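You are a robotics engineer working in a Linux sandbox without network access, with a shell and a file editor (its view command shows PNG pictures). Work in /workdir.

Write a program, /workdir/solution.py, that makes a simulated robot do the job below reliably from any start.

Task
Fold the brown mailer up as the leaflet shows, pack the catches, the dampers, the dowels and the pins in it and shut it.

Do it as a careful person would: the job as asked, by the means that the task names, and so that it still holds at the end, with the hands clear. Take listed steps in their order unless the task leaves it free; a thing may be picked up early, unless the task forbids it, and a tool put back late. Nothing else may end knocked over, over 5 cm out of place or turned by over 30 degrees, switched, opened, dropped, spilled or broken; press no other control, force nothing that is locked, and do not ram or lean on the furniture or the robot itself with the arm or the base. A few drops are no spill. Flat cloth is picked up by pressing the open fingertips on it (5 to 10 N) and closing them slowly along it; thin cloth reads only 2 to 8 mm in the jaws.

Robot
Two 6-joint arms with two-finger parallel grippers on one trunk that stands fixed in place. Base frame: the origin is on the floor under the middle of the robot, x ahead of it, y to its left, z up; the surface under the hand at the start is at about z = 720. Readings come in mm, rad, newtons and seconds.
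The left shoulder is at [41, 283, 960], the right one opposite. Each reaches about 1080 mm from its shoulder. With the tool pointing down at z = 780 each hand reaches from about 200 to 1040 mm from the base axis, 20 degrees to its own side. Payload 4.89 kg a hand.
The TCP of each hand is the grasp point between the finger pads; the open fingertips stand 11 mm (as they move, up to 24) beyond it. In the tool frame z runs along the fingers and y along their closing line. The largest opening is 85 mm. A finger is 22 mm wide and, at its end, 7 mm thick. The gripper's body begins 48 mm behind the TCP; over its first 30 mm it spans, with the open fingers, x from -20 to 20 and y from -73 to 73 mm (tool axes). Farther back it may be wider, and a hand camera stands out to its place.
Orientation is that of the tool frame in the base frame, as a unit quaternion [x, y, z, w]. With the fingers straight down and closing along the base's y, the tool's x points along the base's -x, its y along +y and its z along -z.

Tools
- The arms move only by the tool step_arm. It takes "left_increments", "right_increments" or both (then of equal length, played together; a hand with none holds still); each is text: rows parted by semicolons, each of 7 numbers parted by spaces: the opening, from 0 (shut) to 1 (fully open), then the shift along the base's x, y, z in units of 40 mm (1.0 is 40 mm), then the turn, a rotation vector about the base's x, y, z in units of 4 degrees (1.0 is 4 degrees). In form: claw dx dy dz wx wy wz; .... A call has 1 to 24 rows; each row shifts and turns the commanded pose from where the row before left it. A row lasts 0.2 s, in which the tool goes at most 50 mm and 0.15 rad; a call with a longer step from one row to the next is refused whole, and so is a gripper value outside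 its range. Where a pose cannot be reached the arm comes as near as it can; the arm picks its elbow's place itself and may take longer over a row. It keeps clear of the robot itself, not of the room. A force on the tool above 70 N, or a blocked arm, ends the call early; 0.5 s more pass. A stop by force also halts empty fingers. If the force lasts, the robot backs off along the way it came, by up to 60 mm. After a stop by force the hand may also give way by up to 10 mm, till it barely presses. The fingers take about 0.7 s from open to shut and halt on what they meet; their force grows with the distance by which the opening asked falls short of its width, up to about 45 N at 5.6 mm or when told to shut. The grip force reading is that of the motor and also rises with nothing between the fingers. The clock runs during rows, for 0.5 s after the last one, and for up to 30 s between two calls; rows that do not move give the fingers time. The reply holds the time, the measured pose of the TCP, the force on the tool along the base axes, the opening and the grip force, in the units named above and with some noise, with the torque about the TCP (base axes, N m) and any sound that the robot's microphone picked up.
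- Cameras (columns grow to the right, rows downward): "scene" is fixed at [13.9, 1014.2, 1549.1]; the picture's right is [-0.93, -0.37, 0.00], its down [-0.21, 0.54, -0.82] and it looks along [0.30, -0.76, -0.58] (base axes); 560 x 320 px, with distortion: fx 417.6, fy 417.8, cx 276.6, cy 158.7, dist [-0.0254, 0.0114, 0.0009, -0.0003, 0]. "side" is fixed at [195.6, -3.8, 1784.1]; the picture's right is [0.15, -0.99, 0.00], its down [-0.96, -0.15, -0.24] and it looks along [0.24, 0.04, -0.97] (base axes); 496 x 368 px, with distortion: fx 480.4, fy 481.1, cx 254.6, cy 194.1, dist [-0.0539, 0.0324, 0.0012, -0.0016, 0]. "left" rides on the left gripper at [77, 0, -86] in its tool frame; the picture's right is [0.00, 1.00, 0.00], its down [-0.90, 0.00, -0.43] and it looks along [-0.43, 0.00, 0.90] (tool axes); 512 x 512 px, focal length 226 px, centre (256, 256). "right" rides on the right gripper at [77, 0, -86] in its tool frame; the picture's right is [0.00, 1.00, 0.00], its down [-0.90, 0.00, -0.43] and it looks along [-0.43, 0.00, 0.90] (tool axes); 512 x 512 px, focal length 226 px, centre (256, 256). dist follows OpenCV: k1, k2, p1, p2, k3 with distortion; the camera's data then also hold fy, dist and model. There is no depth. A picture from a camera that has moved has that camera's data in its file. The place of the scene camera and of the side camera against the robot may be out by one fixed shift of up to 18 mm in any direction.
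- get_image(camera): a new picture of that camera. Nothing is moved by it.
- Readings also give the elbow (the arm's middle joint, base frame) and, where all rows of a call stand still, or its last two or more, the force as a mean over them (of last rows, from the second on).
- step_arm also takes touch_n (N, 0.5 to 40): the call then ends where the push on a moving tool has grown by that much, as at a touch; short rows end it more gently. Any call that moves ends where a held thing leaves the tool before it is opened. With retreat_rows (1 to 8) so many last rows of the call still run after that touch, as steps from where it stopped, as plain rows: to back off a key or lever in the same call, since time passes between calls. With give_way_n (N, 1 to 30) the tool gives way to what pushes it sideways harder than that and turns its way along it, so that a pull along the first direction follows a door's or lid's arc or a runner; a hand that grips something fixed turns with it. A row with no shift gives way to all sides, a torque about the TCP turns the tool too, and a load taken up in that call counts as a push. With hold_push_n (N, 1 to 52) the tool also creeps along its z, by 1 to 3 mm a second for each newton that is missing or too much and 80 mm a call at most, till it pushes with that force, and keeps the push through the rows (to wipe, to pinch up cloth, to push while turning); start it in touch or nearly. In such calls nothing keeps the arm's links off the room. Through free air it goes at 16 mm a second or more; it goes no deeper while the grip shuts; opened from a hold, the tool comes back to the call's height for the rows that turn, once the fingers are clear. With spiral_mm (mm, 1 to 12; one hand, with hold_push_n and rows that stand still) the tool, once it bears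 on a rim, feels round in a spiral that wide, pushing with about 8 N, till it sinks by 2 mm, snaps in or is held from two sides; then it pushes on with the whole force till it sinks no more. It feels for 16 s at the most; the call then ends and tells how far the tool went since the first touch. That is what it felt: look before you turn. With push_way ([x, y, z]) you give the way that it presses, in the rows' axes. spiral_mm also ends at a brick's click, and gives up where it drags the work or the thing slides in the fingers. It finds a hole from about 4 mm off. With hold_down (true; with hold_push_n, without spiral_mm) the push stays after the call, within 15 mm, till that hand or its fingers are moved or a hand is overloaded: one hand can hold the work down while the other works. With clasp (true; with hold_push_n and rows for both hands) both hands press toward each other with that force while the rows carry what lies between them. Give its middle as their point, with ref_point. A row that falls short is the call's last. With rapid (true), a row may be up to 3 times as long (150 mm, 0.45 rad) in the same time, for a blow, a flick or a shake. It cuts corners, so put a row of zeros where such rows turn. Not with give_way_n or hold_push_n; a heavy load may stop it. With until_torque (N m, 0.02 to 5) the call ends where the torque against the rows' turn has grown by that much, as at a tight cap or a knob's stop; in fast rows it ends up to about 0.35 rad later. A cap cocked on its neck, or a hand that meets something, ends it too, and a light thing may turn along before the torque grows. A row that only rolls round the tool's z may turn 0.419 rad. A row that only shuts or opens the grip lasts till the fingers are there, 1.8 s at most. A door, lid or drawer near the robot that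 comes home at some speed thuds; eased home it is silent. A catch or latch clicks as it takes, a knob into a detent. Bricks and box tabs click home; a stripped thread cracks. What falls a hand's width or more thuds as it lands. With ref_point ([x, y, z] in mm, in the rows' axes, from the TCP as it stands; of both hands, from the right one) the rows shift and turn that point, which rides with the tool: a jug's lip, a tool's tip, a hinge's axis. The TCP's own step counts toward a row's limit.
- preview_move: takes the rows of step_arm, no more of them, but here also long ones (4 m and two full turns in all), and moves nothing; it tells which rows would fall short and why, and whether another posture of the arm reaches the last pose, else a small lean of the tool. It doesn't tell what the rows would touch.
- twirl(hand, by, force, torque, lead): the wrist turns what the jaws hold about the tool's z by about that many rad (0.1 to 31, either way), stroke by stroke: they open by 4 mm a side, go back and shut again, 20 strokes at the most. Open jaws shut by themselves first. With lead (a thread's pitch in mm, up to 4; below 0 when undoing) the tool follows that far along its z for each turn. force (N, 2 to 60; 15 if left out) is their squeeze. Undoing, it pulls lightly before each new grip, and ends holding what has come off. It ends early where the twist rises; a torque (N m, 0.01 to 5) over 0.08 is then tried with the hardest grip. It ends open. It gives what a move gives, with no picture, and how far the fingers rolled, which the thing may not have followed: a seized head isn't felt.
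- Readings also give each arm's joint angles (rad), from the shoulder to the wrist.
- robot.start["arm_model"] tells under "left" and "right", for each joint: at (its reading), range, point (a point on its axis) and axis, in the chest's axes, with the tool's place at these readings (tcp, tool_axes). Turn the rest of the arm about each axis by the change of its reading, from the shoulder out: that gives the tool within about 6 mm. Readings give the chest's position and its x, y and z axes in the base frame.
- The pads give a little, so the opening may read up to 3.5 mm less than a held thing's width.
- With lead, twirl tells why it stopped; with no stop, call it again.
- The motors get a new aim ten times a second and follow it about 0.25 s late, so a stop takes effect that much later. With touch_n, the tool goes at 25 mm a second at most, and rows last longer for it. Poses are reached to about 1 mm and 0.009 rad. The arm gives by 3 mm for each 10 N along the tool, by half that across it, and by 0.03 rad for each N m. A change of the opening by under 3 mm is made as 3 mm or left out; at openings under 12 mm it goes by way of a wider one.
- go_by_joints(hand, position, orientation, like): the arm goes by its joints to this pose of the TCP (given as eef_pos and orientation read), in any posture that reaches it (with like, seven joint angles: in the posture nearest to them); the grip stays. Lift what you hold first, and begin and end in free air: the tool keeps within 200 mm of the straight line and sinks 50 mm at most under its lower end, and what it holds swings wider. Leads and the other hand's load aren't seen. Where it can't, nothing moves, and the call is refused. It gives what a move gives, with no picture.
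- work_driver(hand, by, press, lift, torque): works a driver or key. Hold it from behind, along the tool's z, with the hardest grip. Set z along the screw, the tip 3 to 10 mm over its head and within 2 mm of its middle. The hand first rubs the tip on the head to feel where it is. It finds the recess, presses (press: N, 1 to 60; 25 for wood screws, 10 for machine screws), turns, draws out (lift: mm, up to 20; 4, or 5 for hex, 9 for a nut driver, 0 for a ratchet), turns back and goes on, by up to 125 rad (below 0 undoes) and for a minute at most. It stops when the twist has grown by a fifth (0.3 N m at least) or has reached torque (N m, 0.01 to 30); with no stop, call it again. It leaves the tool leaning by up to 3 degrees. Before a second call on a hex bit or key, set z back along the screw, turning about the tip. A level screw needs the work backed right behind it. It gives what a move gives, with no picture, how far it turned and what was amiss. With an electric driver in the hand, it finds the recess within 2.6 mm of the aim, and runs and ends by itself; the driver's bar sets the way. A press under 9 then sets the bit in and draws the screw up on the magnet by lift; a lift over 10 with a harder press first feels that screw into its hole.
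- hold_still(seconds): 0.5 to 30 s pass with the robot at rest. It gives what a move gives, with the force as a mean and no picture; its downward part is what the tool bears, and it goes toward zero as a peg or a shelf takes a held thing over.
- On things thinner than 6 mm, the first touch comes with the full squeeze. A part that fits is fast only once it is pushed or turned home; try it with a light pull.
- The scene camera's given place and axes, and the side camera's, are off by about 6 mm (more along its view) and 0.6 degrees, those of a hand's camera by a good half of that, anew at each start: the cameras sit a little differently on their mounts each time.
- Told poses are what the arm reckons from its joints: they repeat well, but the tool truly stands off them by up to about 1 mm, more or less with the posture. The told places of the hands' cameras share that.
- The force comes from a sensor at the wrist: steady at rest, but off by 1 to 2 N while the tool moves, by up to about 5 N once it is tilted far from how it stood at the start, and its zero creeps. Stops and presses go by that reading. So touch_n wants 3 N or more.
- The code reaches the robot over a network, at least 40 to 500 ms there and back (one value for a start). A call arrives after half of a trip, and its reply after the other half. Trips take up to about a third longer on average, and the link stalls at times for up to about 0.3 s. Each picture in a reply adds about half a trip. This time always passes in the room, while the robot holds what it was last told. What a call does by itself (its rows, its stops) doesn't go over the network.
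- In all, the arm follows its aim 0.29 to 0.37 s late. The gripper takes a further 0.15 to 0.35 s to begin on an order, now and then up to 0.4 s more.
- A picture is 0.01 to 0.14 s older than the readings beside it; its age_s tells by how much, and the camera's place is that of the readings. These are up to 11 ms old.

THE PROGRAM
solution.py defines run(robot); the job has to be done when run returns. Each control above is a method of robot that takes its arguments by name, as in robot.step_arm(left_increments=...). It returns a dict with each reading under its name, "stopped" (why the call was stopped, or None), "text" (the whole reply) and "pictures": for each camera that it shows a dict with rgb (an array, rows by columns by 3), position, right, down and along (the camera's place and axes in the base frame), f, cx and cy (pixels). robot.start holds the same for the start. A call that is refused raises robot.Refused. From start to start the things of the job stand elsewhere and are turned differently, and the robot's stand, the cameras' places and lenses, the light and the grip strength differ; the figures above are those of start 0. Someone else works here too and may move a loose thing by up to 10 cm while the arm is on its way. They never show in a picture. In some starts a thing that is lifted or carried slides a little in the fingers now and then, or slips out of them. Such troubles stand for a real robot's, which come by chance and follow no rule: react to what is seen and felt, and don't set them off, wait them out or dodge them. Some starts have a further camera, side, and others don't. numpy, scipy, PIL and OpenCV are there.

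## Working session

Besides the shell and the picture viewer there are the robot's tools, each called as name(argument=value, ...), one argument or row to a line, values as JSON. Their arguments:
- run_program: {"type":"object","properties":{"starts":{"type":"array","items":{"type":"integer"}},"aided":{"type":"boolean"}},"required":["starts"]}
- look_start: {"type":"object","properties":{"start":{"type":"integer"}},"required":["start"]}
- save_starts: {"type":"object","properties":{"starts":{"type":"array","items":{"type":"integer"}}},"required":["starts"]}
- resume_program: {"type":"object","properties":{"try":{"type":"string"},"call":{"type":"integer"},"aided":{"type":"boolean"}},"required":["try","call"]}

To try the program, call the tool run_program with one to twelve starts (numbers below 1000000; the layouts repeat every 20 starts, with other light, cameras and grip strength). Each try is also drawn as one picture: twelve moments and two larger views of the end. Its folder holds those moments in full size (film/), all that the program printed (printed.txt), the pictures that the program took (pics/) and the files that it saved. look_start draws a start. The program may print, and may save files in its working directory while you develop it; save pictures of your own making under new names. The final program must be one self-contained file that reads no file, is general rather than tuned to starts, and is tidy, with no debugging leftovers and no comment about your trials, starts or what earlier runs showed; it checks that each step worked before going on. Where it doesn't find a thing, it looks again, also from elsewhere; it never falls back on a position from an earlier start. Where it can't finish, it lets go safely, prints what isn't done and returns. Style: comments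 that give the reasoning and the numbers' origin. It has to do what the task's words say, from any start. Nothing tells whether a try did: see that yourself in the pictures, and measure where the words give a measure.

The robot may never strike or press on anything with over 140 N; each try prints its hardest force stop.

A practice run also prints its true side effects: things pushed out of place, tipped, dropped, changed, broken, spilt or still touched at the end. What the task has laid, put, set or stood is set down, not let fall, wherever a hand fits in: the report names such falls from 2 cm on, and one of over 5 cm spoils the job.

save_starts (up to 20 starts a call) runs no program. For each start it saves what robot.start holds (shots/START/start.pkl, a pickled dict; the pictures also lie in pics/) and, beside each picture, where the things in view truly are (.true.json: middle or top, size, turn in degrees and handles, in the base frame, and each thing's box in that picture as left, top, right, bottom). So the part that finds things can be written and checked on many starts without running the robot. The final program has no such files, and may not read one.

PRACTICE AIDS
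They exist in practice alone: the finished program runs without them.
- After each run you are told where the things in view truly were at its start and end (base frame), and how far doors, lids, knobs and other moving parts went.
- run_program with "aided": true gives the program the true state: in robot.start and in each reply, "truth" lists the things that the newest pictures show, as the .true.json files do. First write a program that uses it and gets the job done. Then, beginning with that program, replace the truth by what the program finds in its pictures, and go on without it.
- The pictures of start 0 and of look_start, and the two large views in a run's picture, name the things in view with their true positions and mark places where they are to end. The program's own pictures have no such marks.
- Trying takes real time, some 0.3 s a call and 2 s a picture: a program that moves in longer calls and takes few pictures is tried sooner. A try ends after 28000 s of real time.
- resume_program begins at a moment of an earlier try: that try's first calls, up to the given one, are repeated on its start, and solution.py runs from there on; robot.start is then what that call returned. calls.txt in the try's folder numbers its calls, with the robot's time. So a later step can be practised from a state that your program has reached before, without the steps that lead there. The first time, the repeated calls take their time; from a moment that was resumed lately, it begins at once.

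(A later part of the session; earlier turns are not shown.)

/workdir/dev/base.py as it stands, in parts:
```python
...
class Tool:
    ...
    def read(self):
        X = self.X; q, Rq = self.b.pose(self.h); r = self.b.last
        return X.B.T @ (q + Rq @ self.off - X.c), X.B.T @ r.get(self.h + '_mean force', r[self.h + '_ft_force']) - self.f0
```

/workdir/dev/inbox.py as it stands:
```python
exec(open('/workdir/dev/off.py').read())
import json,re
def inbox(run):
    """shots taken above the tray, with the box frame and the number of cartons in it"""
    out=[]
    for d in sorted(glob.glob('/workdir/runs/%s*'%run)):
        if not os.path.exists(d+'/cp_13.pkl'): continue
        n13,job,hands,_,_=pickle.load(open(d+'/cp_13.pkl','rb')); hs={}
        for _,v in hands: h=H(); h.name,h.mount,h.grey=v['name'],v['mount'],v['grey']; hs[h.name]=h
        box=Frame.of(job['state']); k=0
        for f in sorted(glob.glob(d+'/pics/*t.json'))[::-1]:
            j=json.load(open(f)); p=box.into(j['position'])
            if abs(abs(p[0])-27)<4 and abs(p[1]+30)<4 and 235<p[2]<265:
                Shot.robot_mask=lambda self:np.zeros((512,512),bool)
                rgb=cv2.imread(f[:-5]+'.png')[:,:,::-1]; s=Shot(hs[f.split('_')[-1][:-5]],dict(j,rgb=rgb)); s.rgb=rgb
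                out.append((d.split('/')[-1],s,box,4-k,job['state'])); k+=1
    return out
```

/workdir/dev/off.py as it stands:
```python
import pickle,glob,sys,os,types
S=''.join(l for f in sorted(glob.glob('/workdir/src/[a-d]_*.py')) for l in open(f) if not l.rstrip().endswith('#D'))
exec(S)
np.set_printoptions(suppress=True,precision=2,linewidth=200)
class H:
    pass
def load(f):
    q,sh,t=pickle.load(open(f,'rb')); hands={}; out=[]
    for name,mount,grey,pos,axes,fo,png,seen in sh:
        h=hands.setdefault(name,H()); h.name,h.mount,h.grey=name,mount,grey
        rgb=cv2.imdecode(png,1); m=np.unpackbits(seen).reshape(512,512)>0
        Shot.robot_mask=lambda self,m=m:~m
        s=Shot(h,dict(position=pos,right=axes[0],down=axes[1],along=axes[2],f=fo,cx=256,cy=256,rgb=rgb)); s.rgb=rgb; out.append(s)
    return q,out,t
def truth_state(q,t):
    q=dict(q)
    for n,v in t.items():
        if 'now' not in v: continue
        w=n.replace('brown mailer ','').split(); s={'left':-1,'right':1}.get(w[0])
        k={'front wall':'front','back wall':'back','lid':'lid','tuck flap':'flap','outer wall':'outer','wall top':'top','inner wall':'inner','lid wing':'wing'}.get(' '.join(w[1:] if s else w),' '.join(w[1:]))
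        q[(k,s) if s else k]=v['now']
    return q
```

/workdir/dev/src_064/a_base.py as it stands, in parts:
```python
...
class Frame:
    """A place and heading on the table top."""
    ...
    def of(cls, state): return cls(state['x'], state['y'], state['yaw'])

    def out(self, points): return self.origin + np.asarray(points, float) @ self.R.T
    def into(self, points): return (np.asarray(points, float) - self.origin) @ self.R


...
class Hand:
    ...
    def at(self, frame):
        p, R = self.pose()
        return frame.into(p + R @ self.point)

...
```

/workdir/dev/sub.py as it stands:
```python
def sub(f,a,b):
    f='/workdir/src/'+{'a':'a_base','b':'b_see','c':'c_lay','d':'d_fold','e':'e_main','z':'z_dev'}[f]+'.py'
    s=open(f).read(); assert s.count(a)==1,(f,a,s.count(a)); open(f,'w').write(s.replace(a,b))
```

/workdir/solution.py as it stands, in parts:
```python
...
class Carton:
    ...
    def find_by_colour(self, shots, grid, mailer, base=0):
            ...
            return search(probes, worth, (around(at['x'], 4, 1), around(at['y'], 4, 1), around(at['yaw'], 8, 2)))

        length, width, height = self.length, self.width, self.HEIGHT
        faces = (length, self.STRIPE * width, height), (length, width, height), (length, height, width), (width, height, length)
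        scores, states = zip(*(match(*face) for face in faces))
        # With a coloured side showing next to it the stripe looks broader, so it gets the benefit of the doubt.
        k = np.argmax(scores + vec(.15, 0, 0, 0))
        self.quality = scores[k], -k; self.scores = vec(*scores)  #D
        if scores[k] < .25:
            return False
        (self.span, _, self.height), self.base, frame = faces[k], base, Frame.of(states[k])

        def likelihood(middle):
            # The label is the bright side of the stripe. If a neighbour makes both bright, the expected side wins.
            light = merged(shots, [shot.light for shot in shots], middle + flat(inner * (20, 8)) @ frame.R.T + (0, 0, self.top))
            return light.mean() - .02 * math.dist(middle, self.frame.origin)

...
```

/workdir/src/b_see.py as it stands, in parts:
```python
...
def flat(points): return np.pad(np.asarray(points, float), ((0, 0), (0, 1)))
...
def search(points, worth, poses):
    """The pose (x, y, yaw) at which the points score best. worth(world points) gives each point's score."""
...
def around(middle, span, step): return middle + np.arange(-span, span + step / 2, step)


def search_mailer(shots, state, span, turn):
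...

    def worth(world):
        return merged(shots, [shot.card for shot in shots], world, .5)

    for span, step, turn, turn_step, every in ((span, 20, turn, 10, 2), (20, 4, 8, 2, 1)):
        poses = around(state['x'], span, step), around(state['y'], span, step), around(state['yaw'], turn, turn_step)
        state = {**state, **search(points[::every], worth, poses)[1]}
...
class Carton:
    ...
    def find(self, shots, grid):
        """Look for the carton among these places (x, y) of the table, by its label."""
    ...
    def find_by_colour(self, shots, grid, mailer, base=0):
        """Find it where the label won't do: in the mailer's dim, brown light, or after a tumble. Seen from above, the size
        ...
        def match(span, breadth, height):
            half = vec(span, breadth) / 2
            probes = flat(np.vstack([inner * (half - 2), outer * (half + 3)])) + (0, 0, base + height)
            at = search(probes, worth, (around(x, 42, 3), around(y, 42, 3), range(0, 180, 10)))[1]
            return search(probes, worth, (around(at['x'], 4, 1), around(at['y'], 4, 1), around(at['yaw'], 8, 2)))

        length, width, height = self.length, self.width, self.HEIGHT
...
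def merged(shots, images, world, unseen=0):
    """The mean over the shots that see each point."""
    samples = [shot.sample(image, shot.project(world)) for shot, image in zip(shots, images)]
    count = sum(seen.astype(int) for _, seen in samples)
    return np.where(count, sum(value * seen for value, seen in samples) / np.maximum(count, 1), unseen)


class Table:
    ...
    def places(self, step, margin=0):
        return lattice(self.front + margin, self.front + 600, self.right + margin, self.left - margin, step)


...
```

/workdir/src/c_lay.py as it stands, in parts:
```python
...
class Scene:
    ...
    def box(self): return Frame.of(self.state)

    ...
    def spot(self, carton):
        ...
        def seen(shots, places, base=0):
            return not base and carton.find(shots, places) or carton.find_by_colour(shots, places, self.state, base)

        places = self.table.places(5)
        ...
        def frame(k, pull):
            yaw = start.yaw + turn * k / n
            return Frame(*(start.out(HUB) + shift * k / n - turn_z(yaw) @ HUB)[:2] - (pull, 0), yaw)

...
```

```bash
cd /workdir; cat src/a_base.py; cat src/z_dev.py; cat src/mk.py; cat src/log.sh; cat dev/sub.py; cat dev/t_col.py
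```

```text
"""Fold the brown mailer as its leaflet shows, pack the four cartons in it and shut it.

Lengths are in mm, angles in degrees, forces in newtons. Most moves are given in the mailer's frame: its origin is the
middle of the floor panel, on the table; y runs toward the lid, x to the right of that. Everything is found with the
two hand cameras, which every start has. The sizes of the things and of the gripper were measured in pictures.

Folded card springs back: a crease keeps about 0.58 x (largest angle - 11). So each one is bent well past its goal.
"""
import math
import re
from functools import partial

import cv2
import numpy as np
from scipy.spatial.transform import Rotation

RETRIES = 4                   # how often a step that has failed is begun anew
TABLE = 720.0
BOARD = 2.7
# Points of the tool frame by which moves are given.
END = (0, 0, 24)              # the end of the shut fingers
BALL = 3.0                    # the radius to which a fingertip is rounded
TIP = (0, 0, 24 - BALL)       # the middle of that rounding
KNOB = (0, 0, 15)             # the middle of the shut fingers, where they reach their full thickness


class Snag(Exception):
    """A move or a check has failed."""


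def need(condition, complaint):
    if not condition:
        raise Snag(complaint)


def sin(a): return math.sin(math.radians(a))
def cos(a): return math.cos(math.radians(a))
def vec(*a): return np.array(a, float)
def polar(r, a): return vec(r * cos(a), r * sin(a))
def wrap(a): return (a + 180) % 360 - 180
def turn_z(a): return np.array([(cos(a), -sin(a), 0), (sin(a), cos(a), 0), (0, 0, 1)])


def attitude(spin, lean_x, lean_y):
    """The tool's axes when it points down with its camera toward azimuth spin, and its body then leans along x and y."""
    upright = np.column_stack([(cos(spin), sin(spin), 0), (sin(spin), -cos(spin), 0), (0, 0, -1)])
    return Rotation.from_rotvec(np.radians([-lean_y, lean_x, 0])).as_matrix() @ upright


def reach(opening):
    """How far the fingertips stand beyond the TCP. They swing on 57 mm links: 24 mm when shut, 11 mm when open."""
    return math.sqrt(57 ** 2 - (opening / 2 - 6) ** 2) - 32.7


def hand_rods(opening):
    """Rods (one end, other end, radius) in the tool frame that cover the fingers, and those that cover the rest."""
    half, tip = opening / 2, reach(opening)
    fingers = [((0, 0, -62), (0, 0, -70), 24)]
    for s in (-1, 1):
        fingers += [((0, s * (half + 6), tip - 5), (0, s * (half + 6), tip - 38), 14),
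                    ((0, s * (half + 14), tip - 46), (0, s * 46, -64), 20),
                    ((0, s * half, tip - 42), (0, s * 13, -60), 19)]
    return fingers, [((-30, 0, -102), (82, 0, -102), 30), ((0, 0, -130), (0, 0, -300), 56)]


def balls(rods, p, R):
    """The rods as rows of balls (middle, radius), with the tool at p and R."""
    return [(p + R @ middle, r) for a, b, r in rods for middle in np.linspace(a, b, int(2 * math.dist(a, b) / r) + 2)]


class Frame:
    """A place and heading on the table top."""

    def __init__(self, x, y, yaw):
        self.origin, self.yaw, self.R, self.state = vec(x, y, TABLE), yaw, turn_z(yaw), dict(x=x, y=y, yaw=yaw)

    @classmethod
    def of(cls, state): return cls(state['x'], state['y'], state['yaw'])

    def out(self, points): return self.origin + np.asarray(points, float) @ self.R.T
    def into(self, points): return (np.asarray(points, float) - self.origin) @ self.R


BASE = Frame(0, 0, 0)


# ---------------------------------------------------------------- moving the arms

class Hand:
    """Collects a path of commanded poses, one for each row of 0.2 s, till it is run."""

    def __init__(self, rig, name, side):
        self.rig, self.name, self.side = rig, name, side      # side: the sign of the mailer's x on which it works
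        self.path, self.angles, self.w, self.point = [], vec(180, 0, 0), self.width, vec(*END)
        self.zero = np.zeros(3)
        self.grey, self.mount = None, np.zeros(6)             # the table's colour in its camera; that camera's error
        self.resync()

    @property
    def width(self): return self.rig.last[self.name + '_width']

    @property
    def other(self): return self.rig.left if self is self.rig.right else self.rig.right

    def pose(self):
        last = self.rig.last
        return vec(*last[self.name + '_eef_pos']), Rotation.from_quat(last[self.name + '_orientation']).as_matrix()

    def resync(self):
        """Take the measured pose for the commanded one, as the robot does after a stop or on letting go of a load."""
        self.p, self.R = self.sent = self.pose()
        return self.read_angles()

    def read_angles(self):
        axis = np.cross([0, 0, 1], -self.R[:, 2])
        axis *= math.atan2(np.linalg.norm(axis), -self.R[2, 2]) / max(np.linalg.norm(axis), 1e-9)
        x = Rotation.from_rotvec(-axis).apply(self.R[:, 0])
        spin = self.angles[0] + wrap(math.degrees(math.atan2(x[1], x[0])) - self.angles[0])
        self.angles = vec(spin, math.degrees(axis[1]), -math.degrees(axis[0]))
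        return self

    def step(self, p, R, w):
        self.p, self.R = p, R
        self.path.append((p, R, w))

    def to(self, frame, place, spin=None, lean=None, w=None, point=None, speed=150, rate=35, steps=None):
        """Take a point of the tool straight to a place; spin and lean are those of attitude(), in this frame.

        The opening w changes at once, or along the way if the number of steps is given."""
        w_before, start, goal = self.w, self.angles, self.angles.copy()
        if w is not None:
            self.w = w
        if point is not None:
            self.point = vec(*point)
        if spin is not None:
            goal[0] = (spin + frame.yaw) % 360                # the wrist's range has its middle at 180
        if lean is not None:
            goal[1:] = frame.R[:2, :2] @ lean
        a, b = self.p + self.R @ self.point, frame.out(place)
        turn = abs(goal[0] - start[0]) + np.linalg.norm(goal[1:] - start[1:])
        n = steps or max(1, math.ceil(max(np.linalg.norm(b - a) / speed, turn / rate) / .2 - 1e-6))
        for k in range(1, n + 1):
            R = attitude(*(start + (goal - start) * k / n))
            self.step(a + (b - a) * k / n - R @ self.point, R, w_before + (self.w - w_before) * k / n if steps else self.w)
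        self.angles = goal
        return self

    def by(self, frame, shift, **how): return self.to(frame, self.aim(frame) + shift, **how)

    def swing(self, frame, pivot, turn, rate=20):
        """Turn the whole hand about a pivot by a rotation vector."""
        pivot, turn, p, R = frame.out(pivot), frame.R @ turn, self.p, self.R
        n = math.ceil(np.linalg.norm(turn) / (.2 * rate))
        for k in range(1, n + 1):
            part = Rotation.from_rotvec(turn * k / n, degrees=True).as_matrix()
            self.step(pivot + part @ (p - pivot), part @ R, self.w)
        return self.read_angles()

    def wait(self, rows=2, w=None):
        if w is not None:
            self.w = w
        self.path += [(self.p, self.R, self.w)] * rows
        return self

    def run(self, **options):
        self.rig.run(**options)
        return self

    def rest(self):
        """Run the path and two more rows, in which the arm catches up."""
        return self.wait().run()

    def settle(self): return self.rest().resync()

    def rows(self, poses):
        """The text for step_arm. Each row makes up for the rounding of the one before."""
        text = []
        for p, R, w in poses:
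            shift = np.round((p - self.sent[0]) / 40, 3)
            twist = np.round(Rotation.from_matrix(R @ self.sent[1].T).as_rotvec(degrees=True) / 4, 3)
            self.sent = self.sent[0] + shift * 40, Rotation.from_rotvec(twist * 4, degrees=True).as_matrix() @ self.sent[1]
            text.append(' '.join('%.3f' % v for v in (min(w / 85, 1), *shift, *twist)))
        return '; '.join(text)

    def aim(self, frame): return frame.into(self.p + self.R @ self.point)

    def at(self, frame):
        p, R = self.pose()
        return frame.into(p + R @ self.point)

    def raw_force(self):
        last = self.rig.last
        return vec(*last.get(self.name + '_mean force', last[self.name + '_ft_force']))

    def tare(self):
        self.zero = self.raw_force()
        return self

    def force(self, frame): return (self.raw_force() - self.zero) @ frame.R

    def can_reach(self, place, R):
        """Can the shut fingers' end be at this place and attitude? The lengths are those of the arm's model.

        The wrist has to keep 285 mm from the arm's base, and the two long links span 817; both get a margin."""
        wrist = place - 266 * R[:, 2] - (60, -420 * self.side, 960)
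        radius = math.hypot(*wrist[:2])
        if radius < 305 or place[0] < 235:
            return False
        # The links move in an upright plane, 134 mm beside the wrist; a last link of 100 mm is square to the tool.
        ahead = turn_z(self.side * -math.degrees(math.asin(134 / radius))) @ (*wrist[:2] / radius, 0)
        lean = math.degrees(math.atan2(-R[:, 2] @ ahead, -R[2, 2]))
        return np.linalg.norm((wrist @ ahead, wrist[2]) - polar(100, -lean)) < 795


class Rig:
    def __init__(self, robot):
        self.robot, self.last, self.clicks = robot, robot.start, 0
        self.hands = self.left, self.right = Hand(self, 'left', -1), Hand(self, 'right', 1)

    def run(self, carrying=False, **options):
        """Play the hands' paths together. A stop raises Snag, unless it is a touch that was asked for."""
        hands = [hand for hand in self.hands if hand.path]
        n = max((len(hand.path) for hand in hands), default=0)
        paths = {hand: hand.wait(n - len(hand.path)).path for hand in hands}
        for hand in hands:
            hand.path = []
        done = 0
        while done < n:
            for hand in hands: margin(hand, paths[hand][done:done + 24])  #D
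            rows = {hand.name + '_increments': hand.rows(paths[hand][done:done + 24]) for hand in hands}
            self.last = self.robot.step_arm(**rows, **options)
            note(self.last)  #D
            why, text = self.last['stopped'], self.last['text']
            self.clicks += sum(line.count('click') for line in text.splitlines() if line.startswith('heard'))
            if why and 'left the tool' in why and not carrying:
                # Card that slides off a finger counts as a thing lost; the rest of the path still holds.
                done += int(re.search(r'in row (\d+)', text).group(1)) - 1
                for hand in hands:
                    hand.sent = hand.pose()
            elif why or 'out of reach' in text:
                for hand in hands:
                    hand.resync()
                need(why and 'touch_n' in options, why or 'a pose was out of reach')
                return
            else:
                done += 24

    def shoot(self, *hands):
        return [Shot(hand, self.robot.get_image(camera=hand.name)['pictures'][hand.name]) for hand in hands or self.hands]

# ================================================================ DEV
import pickle, base64, zlib, time, traceback
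_log = open('log.txt', 'w')
def print(*a):
    _log.write(' '.join(('%.1f' % x if isinstance(x, float) else str(x)) for x in a) + '\n'); _log.flush()
np.set_printoptions(suppress=True, precision=1, linewidth=200)
JOB = []; SIDE = [True]; CALLS = [0]; SEEN = {}; NEW = set(); AIDED = [False]; NPIC = [0]
class Spy:
    def __init__(self, robot): self.robot = robot; self.start = robot.start; self.Refused = robot.Refused
    def step_arm(self, **k): CALLS[0] += 1; NEW.clear(); return self.robot.step_arm(**k)
    def get_image(self, **k):
        CALLS[0] += 1; r = self.robot.get_image(**k); t = r.get('truth') or []
        for x in (t['things'] if isinstance(t, dict) else t): SEEN[x['name']] = x; NEW.add(x['name']); AIDED[0] = True
        return r
def note(r):
    odd = [l for l in r['text'].split('\n') if l and not l.startswith(('t:', 'left_', 'right_', 'chest', 'left joints', 'right joints', 'stops so'))]
    if odd: print('NOTE #%d' % CALLS[0], re.sub(r'; the commanded pose.*?("|\')', '', str(odd)).replace('the force on the tool changed by as much as was asked', 'touch').replace('stopped in row ', 'r')[:160])
def short(n): return ''.join(w[0] for w in n.replace('brown mailer ', '').split()).upper()
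def abbr(k): return k[0].upper() + k[1] if isinstance(k, str) else 'LR'[k[1] > 0] + ''.join(w[0] for w in k[0].split())
def true_pose():
    a = []; b = []
    for (n, k), p in TRUTHPTS.items():
        t = SEEN.get(('brown mailer ' + n).strip())
        if t and t['name'] in NEW and ((n, k) == ('', 'centre') or k == 'pivot' and n.endswith(('outer wall', 'front wall', 'back wall')) or FLAT[0]):
            q = t['handles'][0] if k == 'h' else t[k]; a.append(complex(*p)); b.append(complex(*q[:2]))
    m = SEEN.get('brown mailer')
    if len(a) < 3: return m and m['name'] in NEW and (*m['centre'][:2], m['yaw'])
    a = np.array(a); b = np.array(b); r = ((b - b.mean()) * np.conj(a - a.mean())).sum(); r /= abs(r); o = b.mean() - r * a.mean()
    return o.real, o.imag, np.degrees(np.angle(r))
FLAT = [True]; LASTEST = {}; LASTTRU = {}
def trace(job, tag, tally, shots, state=None):
    q = state or job.state; FLAT[0] = not any(v for k, v in q.items() if k not in ('x', 'y', 'yaw'))
    t = true_pose() if AIDED[0] else None
    err = t and vec(*Frame(*t).into(Frame.of(q).origin)[:2], wrap(q['yaw'] - t[2]))
    est = ' '.join('%s%.0f' % (abbr(k), v) for k, v in q.items() if k not in ('x', 'y', 'yaw') and abs(v) > 6 and v != 90 and abs(v - LASTEST.get(k, 0)) > 5); LASTEST.update(q)
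    tru = ' '.join('%s%.0f' % (short(n), SEEN[n]['now']) for n in sorted(NEW) if abs(SEEN[n].get('now', 0) - LASTTRU.get(n, 0)) > 3); LASTTRU.update({n: SEEN[n].get('now', 0) for n in NEW})
    print('#%d' % CALLS[0], tag, vec(q['x'], q['y'], q['yaw']), 'ag %.2f' % agreement(tally), '' if err is None else err, est, tru and '| ' + tru)
    ims = []
    for sh in shots[-4:]:
        im = sh.rgb.copy(); im[~sh.seen] = im[~sh.seen] * .7 + (0, 0, 40)
        for o in MAILER.outlines(q): cv2.polylines(im, [np.round(16 * np.clip(sh.project(o), -2000, 2000)).astype('i4')], True, (0, 255, 255), 1, cv2.LINE_AA, 4)
        ims.append(im[:400])
    cv2.imwrite('fit_%03d.jpg' % CALLS[0], np.hstack(ims)[:, :, ::-1])
    pickle.dump((q, [(sh.hand.name, sh.hand.mount, sh.hand.grey, sh.position, sh.axes, sh.f, cv2.imencode('.png', sh.rgb)[1], np.packbits(sh.seen)) for sh in shots], {n: SEEN[n] for n in NEW}), open('fit_%03d.pkl' % CALLS[0], 'wb'))
def trace_carton(job, c, tag=""):
    t = SEEN.get(c.name) if c.name in NEW else None
    print('#%d' % CALLS[0], tag + c.name, 'top %g' % c.top, job.box.into(c.frame.origin)[:2].round(), round(wrap(c.state['yaw'] - job.box.yaw)), 'q %.2f %.2f' % c.quality, vec(*c.frame.into(t['centre']), wrap(t['yaw'] - c.state['yaw']), t['tilt']) if t else '')
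def rep(h, X, tag=''):
    print('  ' + h.name[0], tag, h.at(X) - h.aim(X), 'F', h.force(X).round(), h.width)
def dump(o):
    if isinstance(o, (Hand, Frame, Table, Carton)): return (type(o).__name__, {k: dump(v) for k, v in vars(o).items() if k not in ('rig', 'label', 'probes')})
    return o
def checkpoint(job, i, name):
    print('== %d' % i, name, 'at call', CALLS[0])
    d = {k: dump(v) for k, v in vars(job).items() if k not in ('rig', 'left', 'right', 'hands', 'cartons', 'holder')}
    pickle.dump((CALLS[0], d, [dump(h) for h in job.hands], [c.state for c in job.cartons], job.holder and job.holder.name), open('cp_%d.pkl' % i, 'wb'))
def restore(job):
    if not RESUME: SIDE[0] = 'side' in job.rig.last['pictures']; return 0
    try: job.rig.robot.robot.get_image(camera='side'); CALLS_EXTRA = 1
    except job.rig.robot.Refused: SIDE[0] = False; CALLS_EXTRA = 0
    AIDED[0] = 'truth' in job.rig.last
    def make(o):
        if isinstance(o, tuple) and o and o[0] in ('Frame', 'Table'):
            x = object.__new__(globals()[o[0]]); vars(x).update({k: make(v) for k, v in o[1].items()}); return x
        return o
    CALLS[0], d, hands, cs, holder = pickle.loads(zlib.decompress(base64.b64decode(RESUME[1])))
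    vars(job).update({k: make(v) for k, v in d.items() if k != 'packed'}); CALLS[0] += CALLS_EXTRA
    for h, (_, v) in zip(job.hands, hands): vars(h).update(v)
    for c, s in zip(job.cartons, cs): c.state = s
    job.holder = holder and getattr(job, holder)
    return RESUME[0]
def peek(job, tag, *cams):
    if not AIDED[0]: return
    job.rig.run()
    for c in cams or ('side', 'scene'):
        if c != 'side' or SIDE[0]: job.rig.robot.get_image(camera=c)
    FLAT[0] = job.state.get('back', 0) < 5; t = true_pose()
    print('#%d' % CALLS[0], tag, 'brown mailer' in NEW and SEEN['brown mailer']['tilt'] or '', t and vec(*job.box.into((t[0], t[1], 720))[:2], wrap(t[2] - job.box.yaw)), ' '.join('%s%.0f' % (short(n), SEEN[n]['now']) for n in sorted(NEW) if abs(SEEN[n].get('now', 0) - LASTTRU.get(n, 0)) > 1.5)); LASTTRU.update({n: SEEN[n].get('now', 0) for n in NEW})
FAULT = {}; SKIP = [False]
def fault(job, hand, carton):
    if carton.name not in FAULT: return
    xf = FAULT.pop(carton.name); box = job.box
    k = next(i for i, (p, R, w) in enumerate(hand.path) if abs(box.into(p + R @ hand.point)[0]) < 170 and box.into(p + R @ hand.point)[2] > 77)
    del hand.path[k + 1:]; hand.p, hand.R, _ = hand.path[k]; s = math.copysign(1, hand.aim(box)[0]); x, y = carton.slot
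    hand.to(box, (s * xf, -15 + (y + 9) * (165 - xf) / (165 - abs(x)), 78), speed=100).rest()
    hand.wait(3, min(85, carton.length + 12)).settle()
    if not SKIP[0]: need(job.carry(hand, carton), 'lost (injected)')
    hand.to(box, (-hand.side * 50, -30, 150), -90 + 90 * hand.side, (0, 0), 0, END, rate=40).settle()
    job.rig.shoot(hand); peek(job, 'drop')
    t = SEEN[carton.name]; print('DROP', carton.name, xf, carton.name in NEW, box.into(t['centre']), t['tilt'], wrap(t['yaw'] - box.yaw))
    hand.to(box, (hand.side * 230, -30, 190), -90, speed=220, rate=40)
    return True
def margin(hand, poses):
    m = min(math.dist((p - 266 * R[:, 2])[:2], (60, -420 * hand.side)) for p, R, w in poses)
    if m < 297: print('TIGHT #%d' % (CALLS[0] + 1), hand.name, m)
# mk.py [final] | [from RUN STAGE] [to STAGE]
import sys,glob,pickle,base64,zlib,re,py_compile
a=sys.argv[1:]; P='/workdir/src/'
s=''.join(open(f).read() for f in sorted(glob.glob(P+'[a-e]_*.py')))
if 'final' in a: s=''.join(l for l in s.splitlines(True) if not l.rstrip().endswith('#D'))
else:
    s+=open(P+'z_dev.py').read()+'TRUTHPTS = %r\n'%{k:tuple(map(float,v.round(1))) for k,v in pickle.load(open('/workdir/dev/truthpts.pkl','rb')).items()}
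    r=None
    if 'from' in a:
        run,i=a[a.index('from')+1:][:2]; d=sorted(glob.glob('/workdir/runs/%s*'%run))[-1]; raw=open(d+'/cp_%s.pkl'%i,'rb').read()
        r=(int(i),base64.b64encode(zlib.compress(raw))); print('resume',d.split('/')[-1],'call',pickle.loads(raw)[0])
    s+='RESUME = %r\nSTOP = %d\n'%(r,int(a[a.index('to')+1]) if 'to' in a else 99)
open('/workdir/solution.py','w').write(s); py_compile.compile('/workdir/solution.py',doraise=True)
# log.sh [RUN-prefix] [v|from-stage] : logs of the last (or given) run; without v only what is unusual
r=${1:-$(ls /workdir/runs | tail -1 | cut -d_ -f1)}
for d in /workdir/runs/${r}*; do echo "--- $(basename $d)"; sed -E 's/\.0?([], ])/\1/g; s/([^ ])  +/\1 /g; s/\[ +/[/g' $d/log.txt | cut -c1-190 | if [ "$2" = v ]; then cat; elif [ -n "$2" ]; then sed -n "/^== $2 /,\$p"; else grep -vE "^  [lr] |^== |left the tool|click, click|^grip|^sag|^shows .* (1|0.[5-9])|touch|ag (0\.[89]|1)|^park|^stroke|^table|^bench| q (0\.[7-9]|1)|^\[.*\[\]|^\[.* 12 ?\] 0$|rock 2[123] |^SNAG$|deeper .*RWT(9[5-9]|10)|clamp .*IW1[01]|bent .*TF1(0[89]|1)| in .*L6"; fi; done
def sub(f,a,b):
    f='/workdir/src/'+{'a':'a_base','b':'b_see','c':'c_lay','d':'d_fold','e':'e_main','z':'z_dev'}[f]+'.py'
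    s=open(f).read(); assert s.count(a)==1,(f,a,s.count(a)); open(f,'w').write(s.replace(a,b))
exec(open('/workdir/dev/inbox.py').read().replace("exec(open('/workdir/dev/off.py').read())","exec(open('/workdir/dev/off.py').read().replace(\"if not l.rstrip().endswith('#D')\",\"if 'self.scores' in l or not l.rstrip().endswith('#D')\"))"))
import time
A=inbox('064')+inbox('062')+inbox('061')
R={}
for d,s,box,n,st in A:
    if n<1: continue
    for i,c in enumerate(make_cartons()):
        if i<n-1: continue
        c.state=Frame(*box.out((*c.slot,0))[:2],0).state; t=time.time(); ok=c.find_by_colour([s],box.out(flat(lattice(-190,190,-85,150,5)))[:,:2],st,BOARD)
        if i>=n: R.setdefault(c.name+' absent',[]).append(c.quality[0]); continue
        e=box.into(c.frame.origin)[:2]-c.slot if ok else vec(99,99); R.setdefault(c.name,[]).append(c.quality[0])
        if not ok or c.top>21 or np.abs(e).max()>4.5 or c.scores[0]-c.scores[1:].max()<0: print(d,c.name,c.scores,e,ok and round((c.state['yaw']-box.yaw+90)%180-90),c.top)
for k,v in R.items(): print(k,np.percentile(v,(0,20,50,100)))
print(time.time()-t)
```

```bash
cd /workdir; cat > /tmp/e.py <<'EOF'
exec(open('/workdir/dev/sub.py').read())
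sub('b','''        def worth(world):
            # Print may blot out half of the stripe; of equal matches the one nearest to the expected place then wins.
            values, off = merged(shots, masks, world, .3), np.linalg.norm((world.mean(1) - self.frame.origin)[:, :2], axis=1)
            return (values[:, :len(inner)].mean(1) - values[:, len(inner):].mean(1) - .006 * np.minimum(off, 30))[:, None]
''','''        def contrast(world):
            values = merged(shots, masks, world, .3)
            return values[:, :len(inner)].mean(1) - values[:, len(inner):].mean(1)

        def worth(world):
            # Print may blot out half of the stripe; of equal matches the one nearest to the expected place then wins.
            off = np.linalg.norm((world.mean(1) - self.frame.origin)[:, :2], axis=1)
            return (contrast(world) - .006 * np.minimum(off, 30))[:, None]
''')
sub('b','''            return search(probes, worth, (around(at['x'], 4, 1), around(at['y'], 4, 1), around(at['yaw'], 8, 2)))
''','''            at = search(probes, worth, (around(at['x'], 4, 1), around(at['y'], 4, 1), around(at['yaw'], 8, 2)))[1]
            return contrast(Frame.of(at).out(probes)[None])[0], at
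''')
sub('c','''            return not base and carton.find(shots, places) or carton.find_by_colour(shots, places, self.state, base)
''','''            # The labels of cartons that are packed already must not be taken for this one's.
            outside = places[(np.abs(self.box.into(flat(places))[:, :2]) > (110, 70)).any(1) | (not self.stands)]
            return not base and carton.find(shots, outside) or carton.find_by_colour(shots, places, self.state, base)
''')
EOF
python3 /tmp/e.py; python3 dev/t_col.py 2>&1 | tail -30
```

```text
062_start36 pins [0. 0. 0. 0.] [99. 99.] False 18
062_start36 dowels [0.09 0.08 0.07 0.  ] [99. 99.] False 18
062_start36 dampers [0.28 0.1  0.17 0.2 ] [136.83 -41.13] -89 20.7
pins [0.   0.96 0.98 0.99]
dowels [0.09 0.83 0.93 0.97]
pins absent [0.   0.   0.   0.12]
dampers [0.28 0.7  0.87 0.98]
dowels absent [0.   0.   0.09 0.11]
catches [0.86 0.89 0.92 0.99]
dampers absent [0.01 0.08 0.1  0.34]
0.3484010696411133
```

```bash
cd /workdir; cat > /tmp/e.py <<'EOF'
exec(open('/workdir/dev/sub.py').read())
sub('b','scores[k] < .25','scores[k] < .4')
EOF
python3 /tmp/e.py; sed -i "s/if i>=n: R.setdefault(c.name+' absent',\[\]).append(c.quality\[0\]); continue/if i>=n: R.setdefault(c.name+' absent',[]).append(c.quality[0]); c.quality[0]>.15 and print('abs',d,c.name,c.scores); continue/" dev/t_col.py; python3 dev/t_col.py 2>&1 | tail -30; python3 src/mk.py; tail -c 300 solution.py; cp -r src dev/src_071
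```

```text
abs 064_start50 dampers [0.28 0.11 0.17 0.2 ]
abs 064_start58 dampers [0.28 0.15 0.19 0.27]
abs 062_start26 dampers [0.27 0.09 0.16 0.16]
062_start36 pins [0. 0. 0. 0.] [99. 99.] False 18
062_start36 dowels [0.09 0.08 0.07 0.  ] [99. 99.] False 18
062_start36 dampers [0.28 0.1  0.17 0.2 ] [99. 99.] False 18
abs 061_start24 dampers [0.34 0.13 0.18 0.25]
abs 061_start30 dampers [0.22 0.09 0.09 0.11]
abs 061_start31 dampers [0.33 0.15 0.21 0.33]
abs 061_start39 dampers [0.24 0.15 0.18 0.22]
pins [0.   0.96 0.98 0.99]
dowels [0.09 0.83 0.93 0.97]
pins absent [0.   0.   0.   0.12]
dampers [0.28 0.7  0.87 0.98]
dowels absent [0.   0.   0.09 0.11]
catches [0.86 0.89 0.92 0.99]
dampers absent [0.01 0.08 0.1  0.34]
0.23781824111938477
'centre'): (0.2, 81.8), ('back wall', 'pivot'): (0.0, 54.0), ('front wall', 'centre'): (-0.4, -81.2), ('front wall', 'pivot'): (-0.1, -54.0), ('left front ear', 'centre'): (-119.0, -79.7), ('left front ear', 'pivot'): (-95.1, -82.1), ('left front ear', 'h'): (-137.4, -75.7)}
RESUME = None
STOP = 99
```

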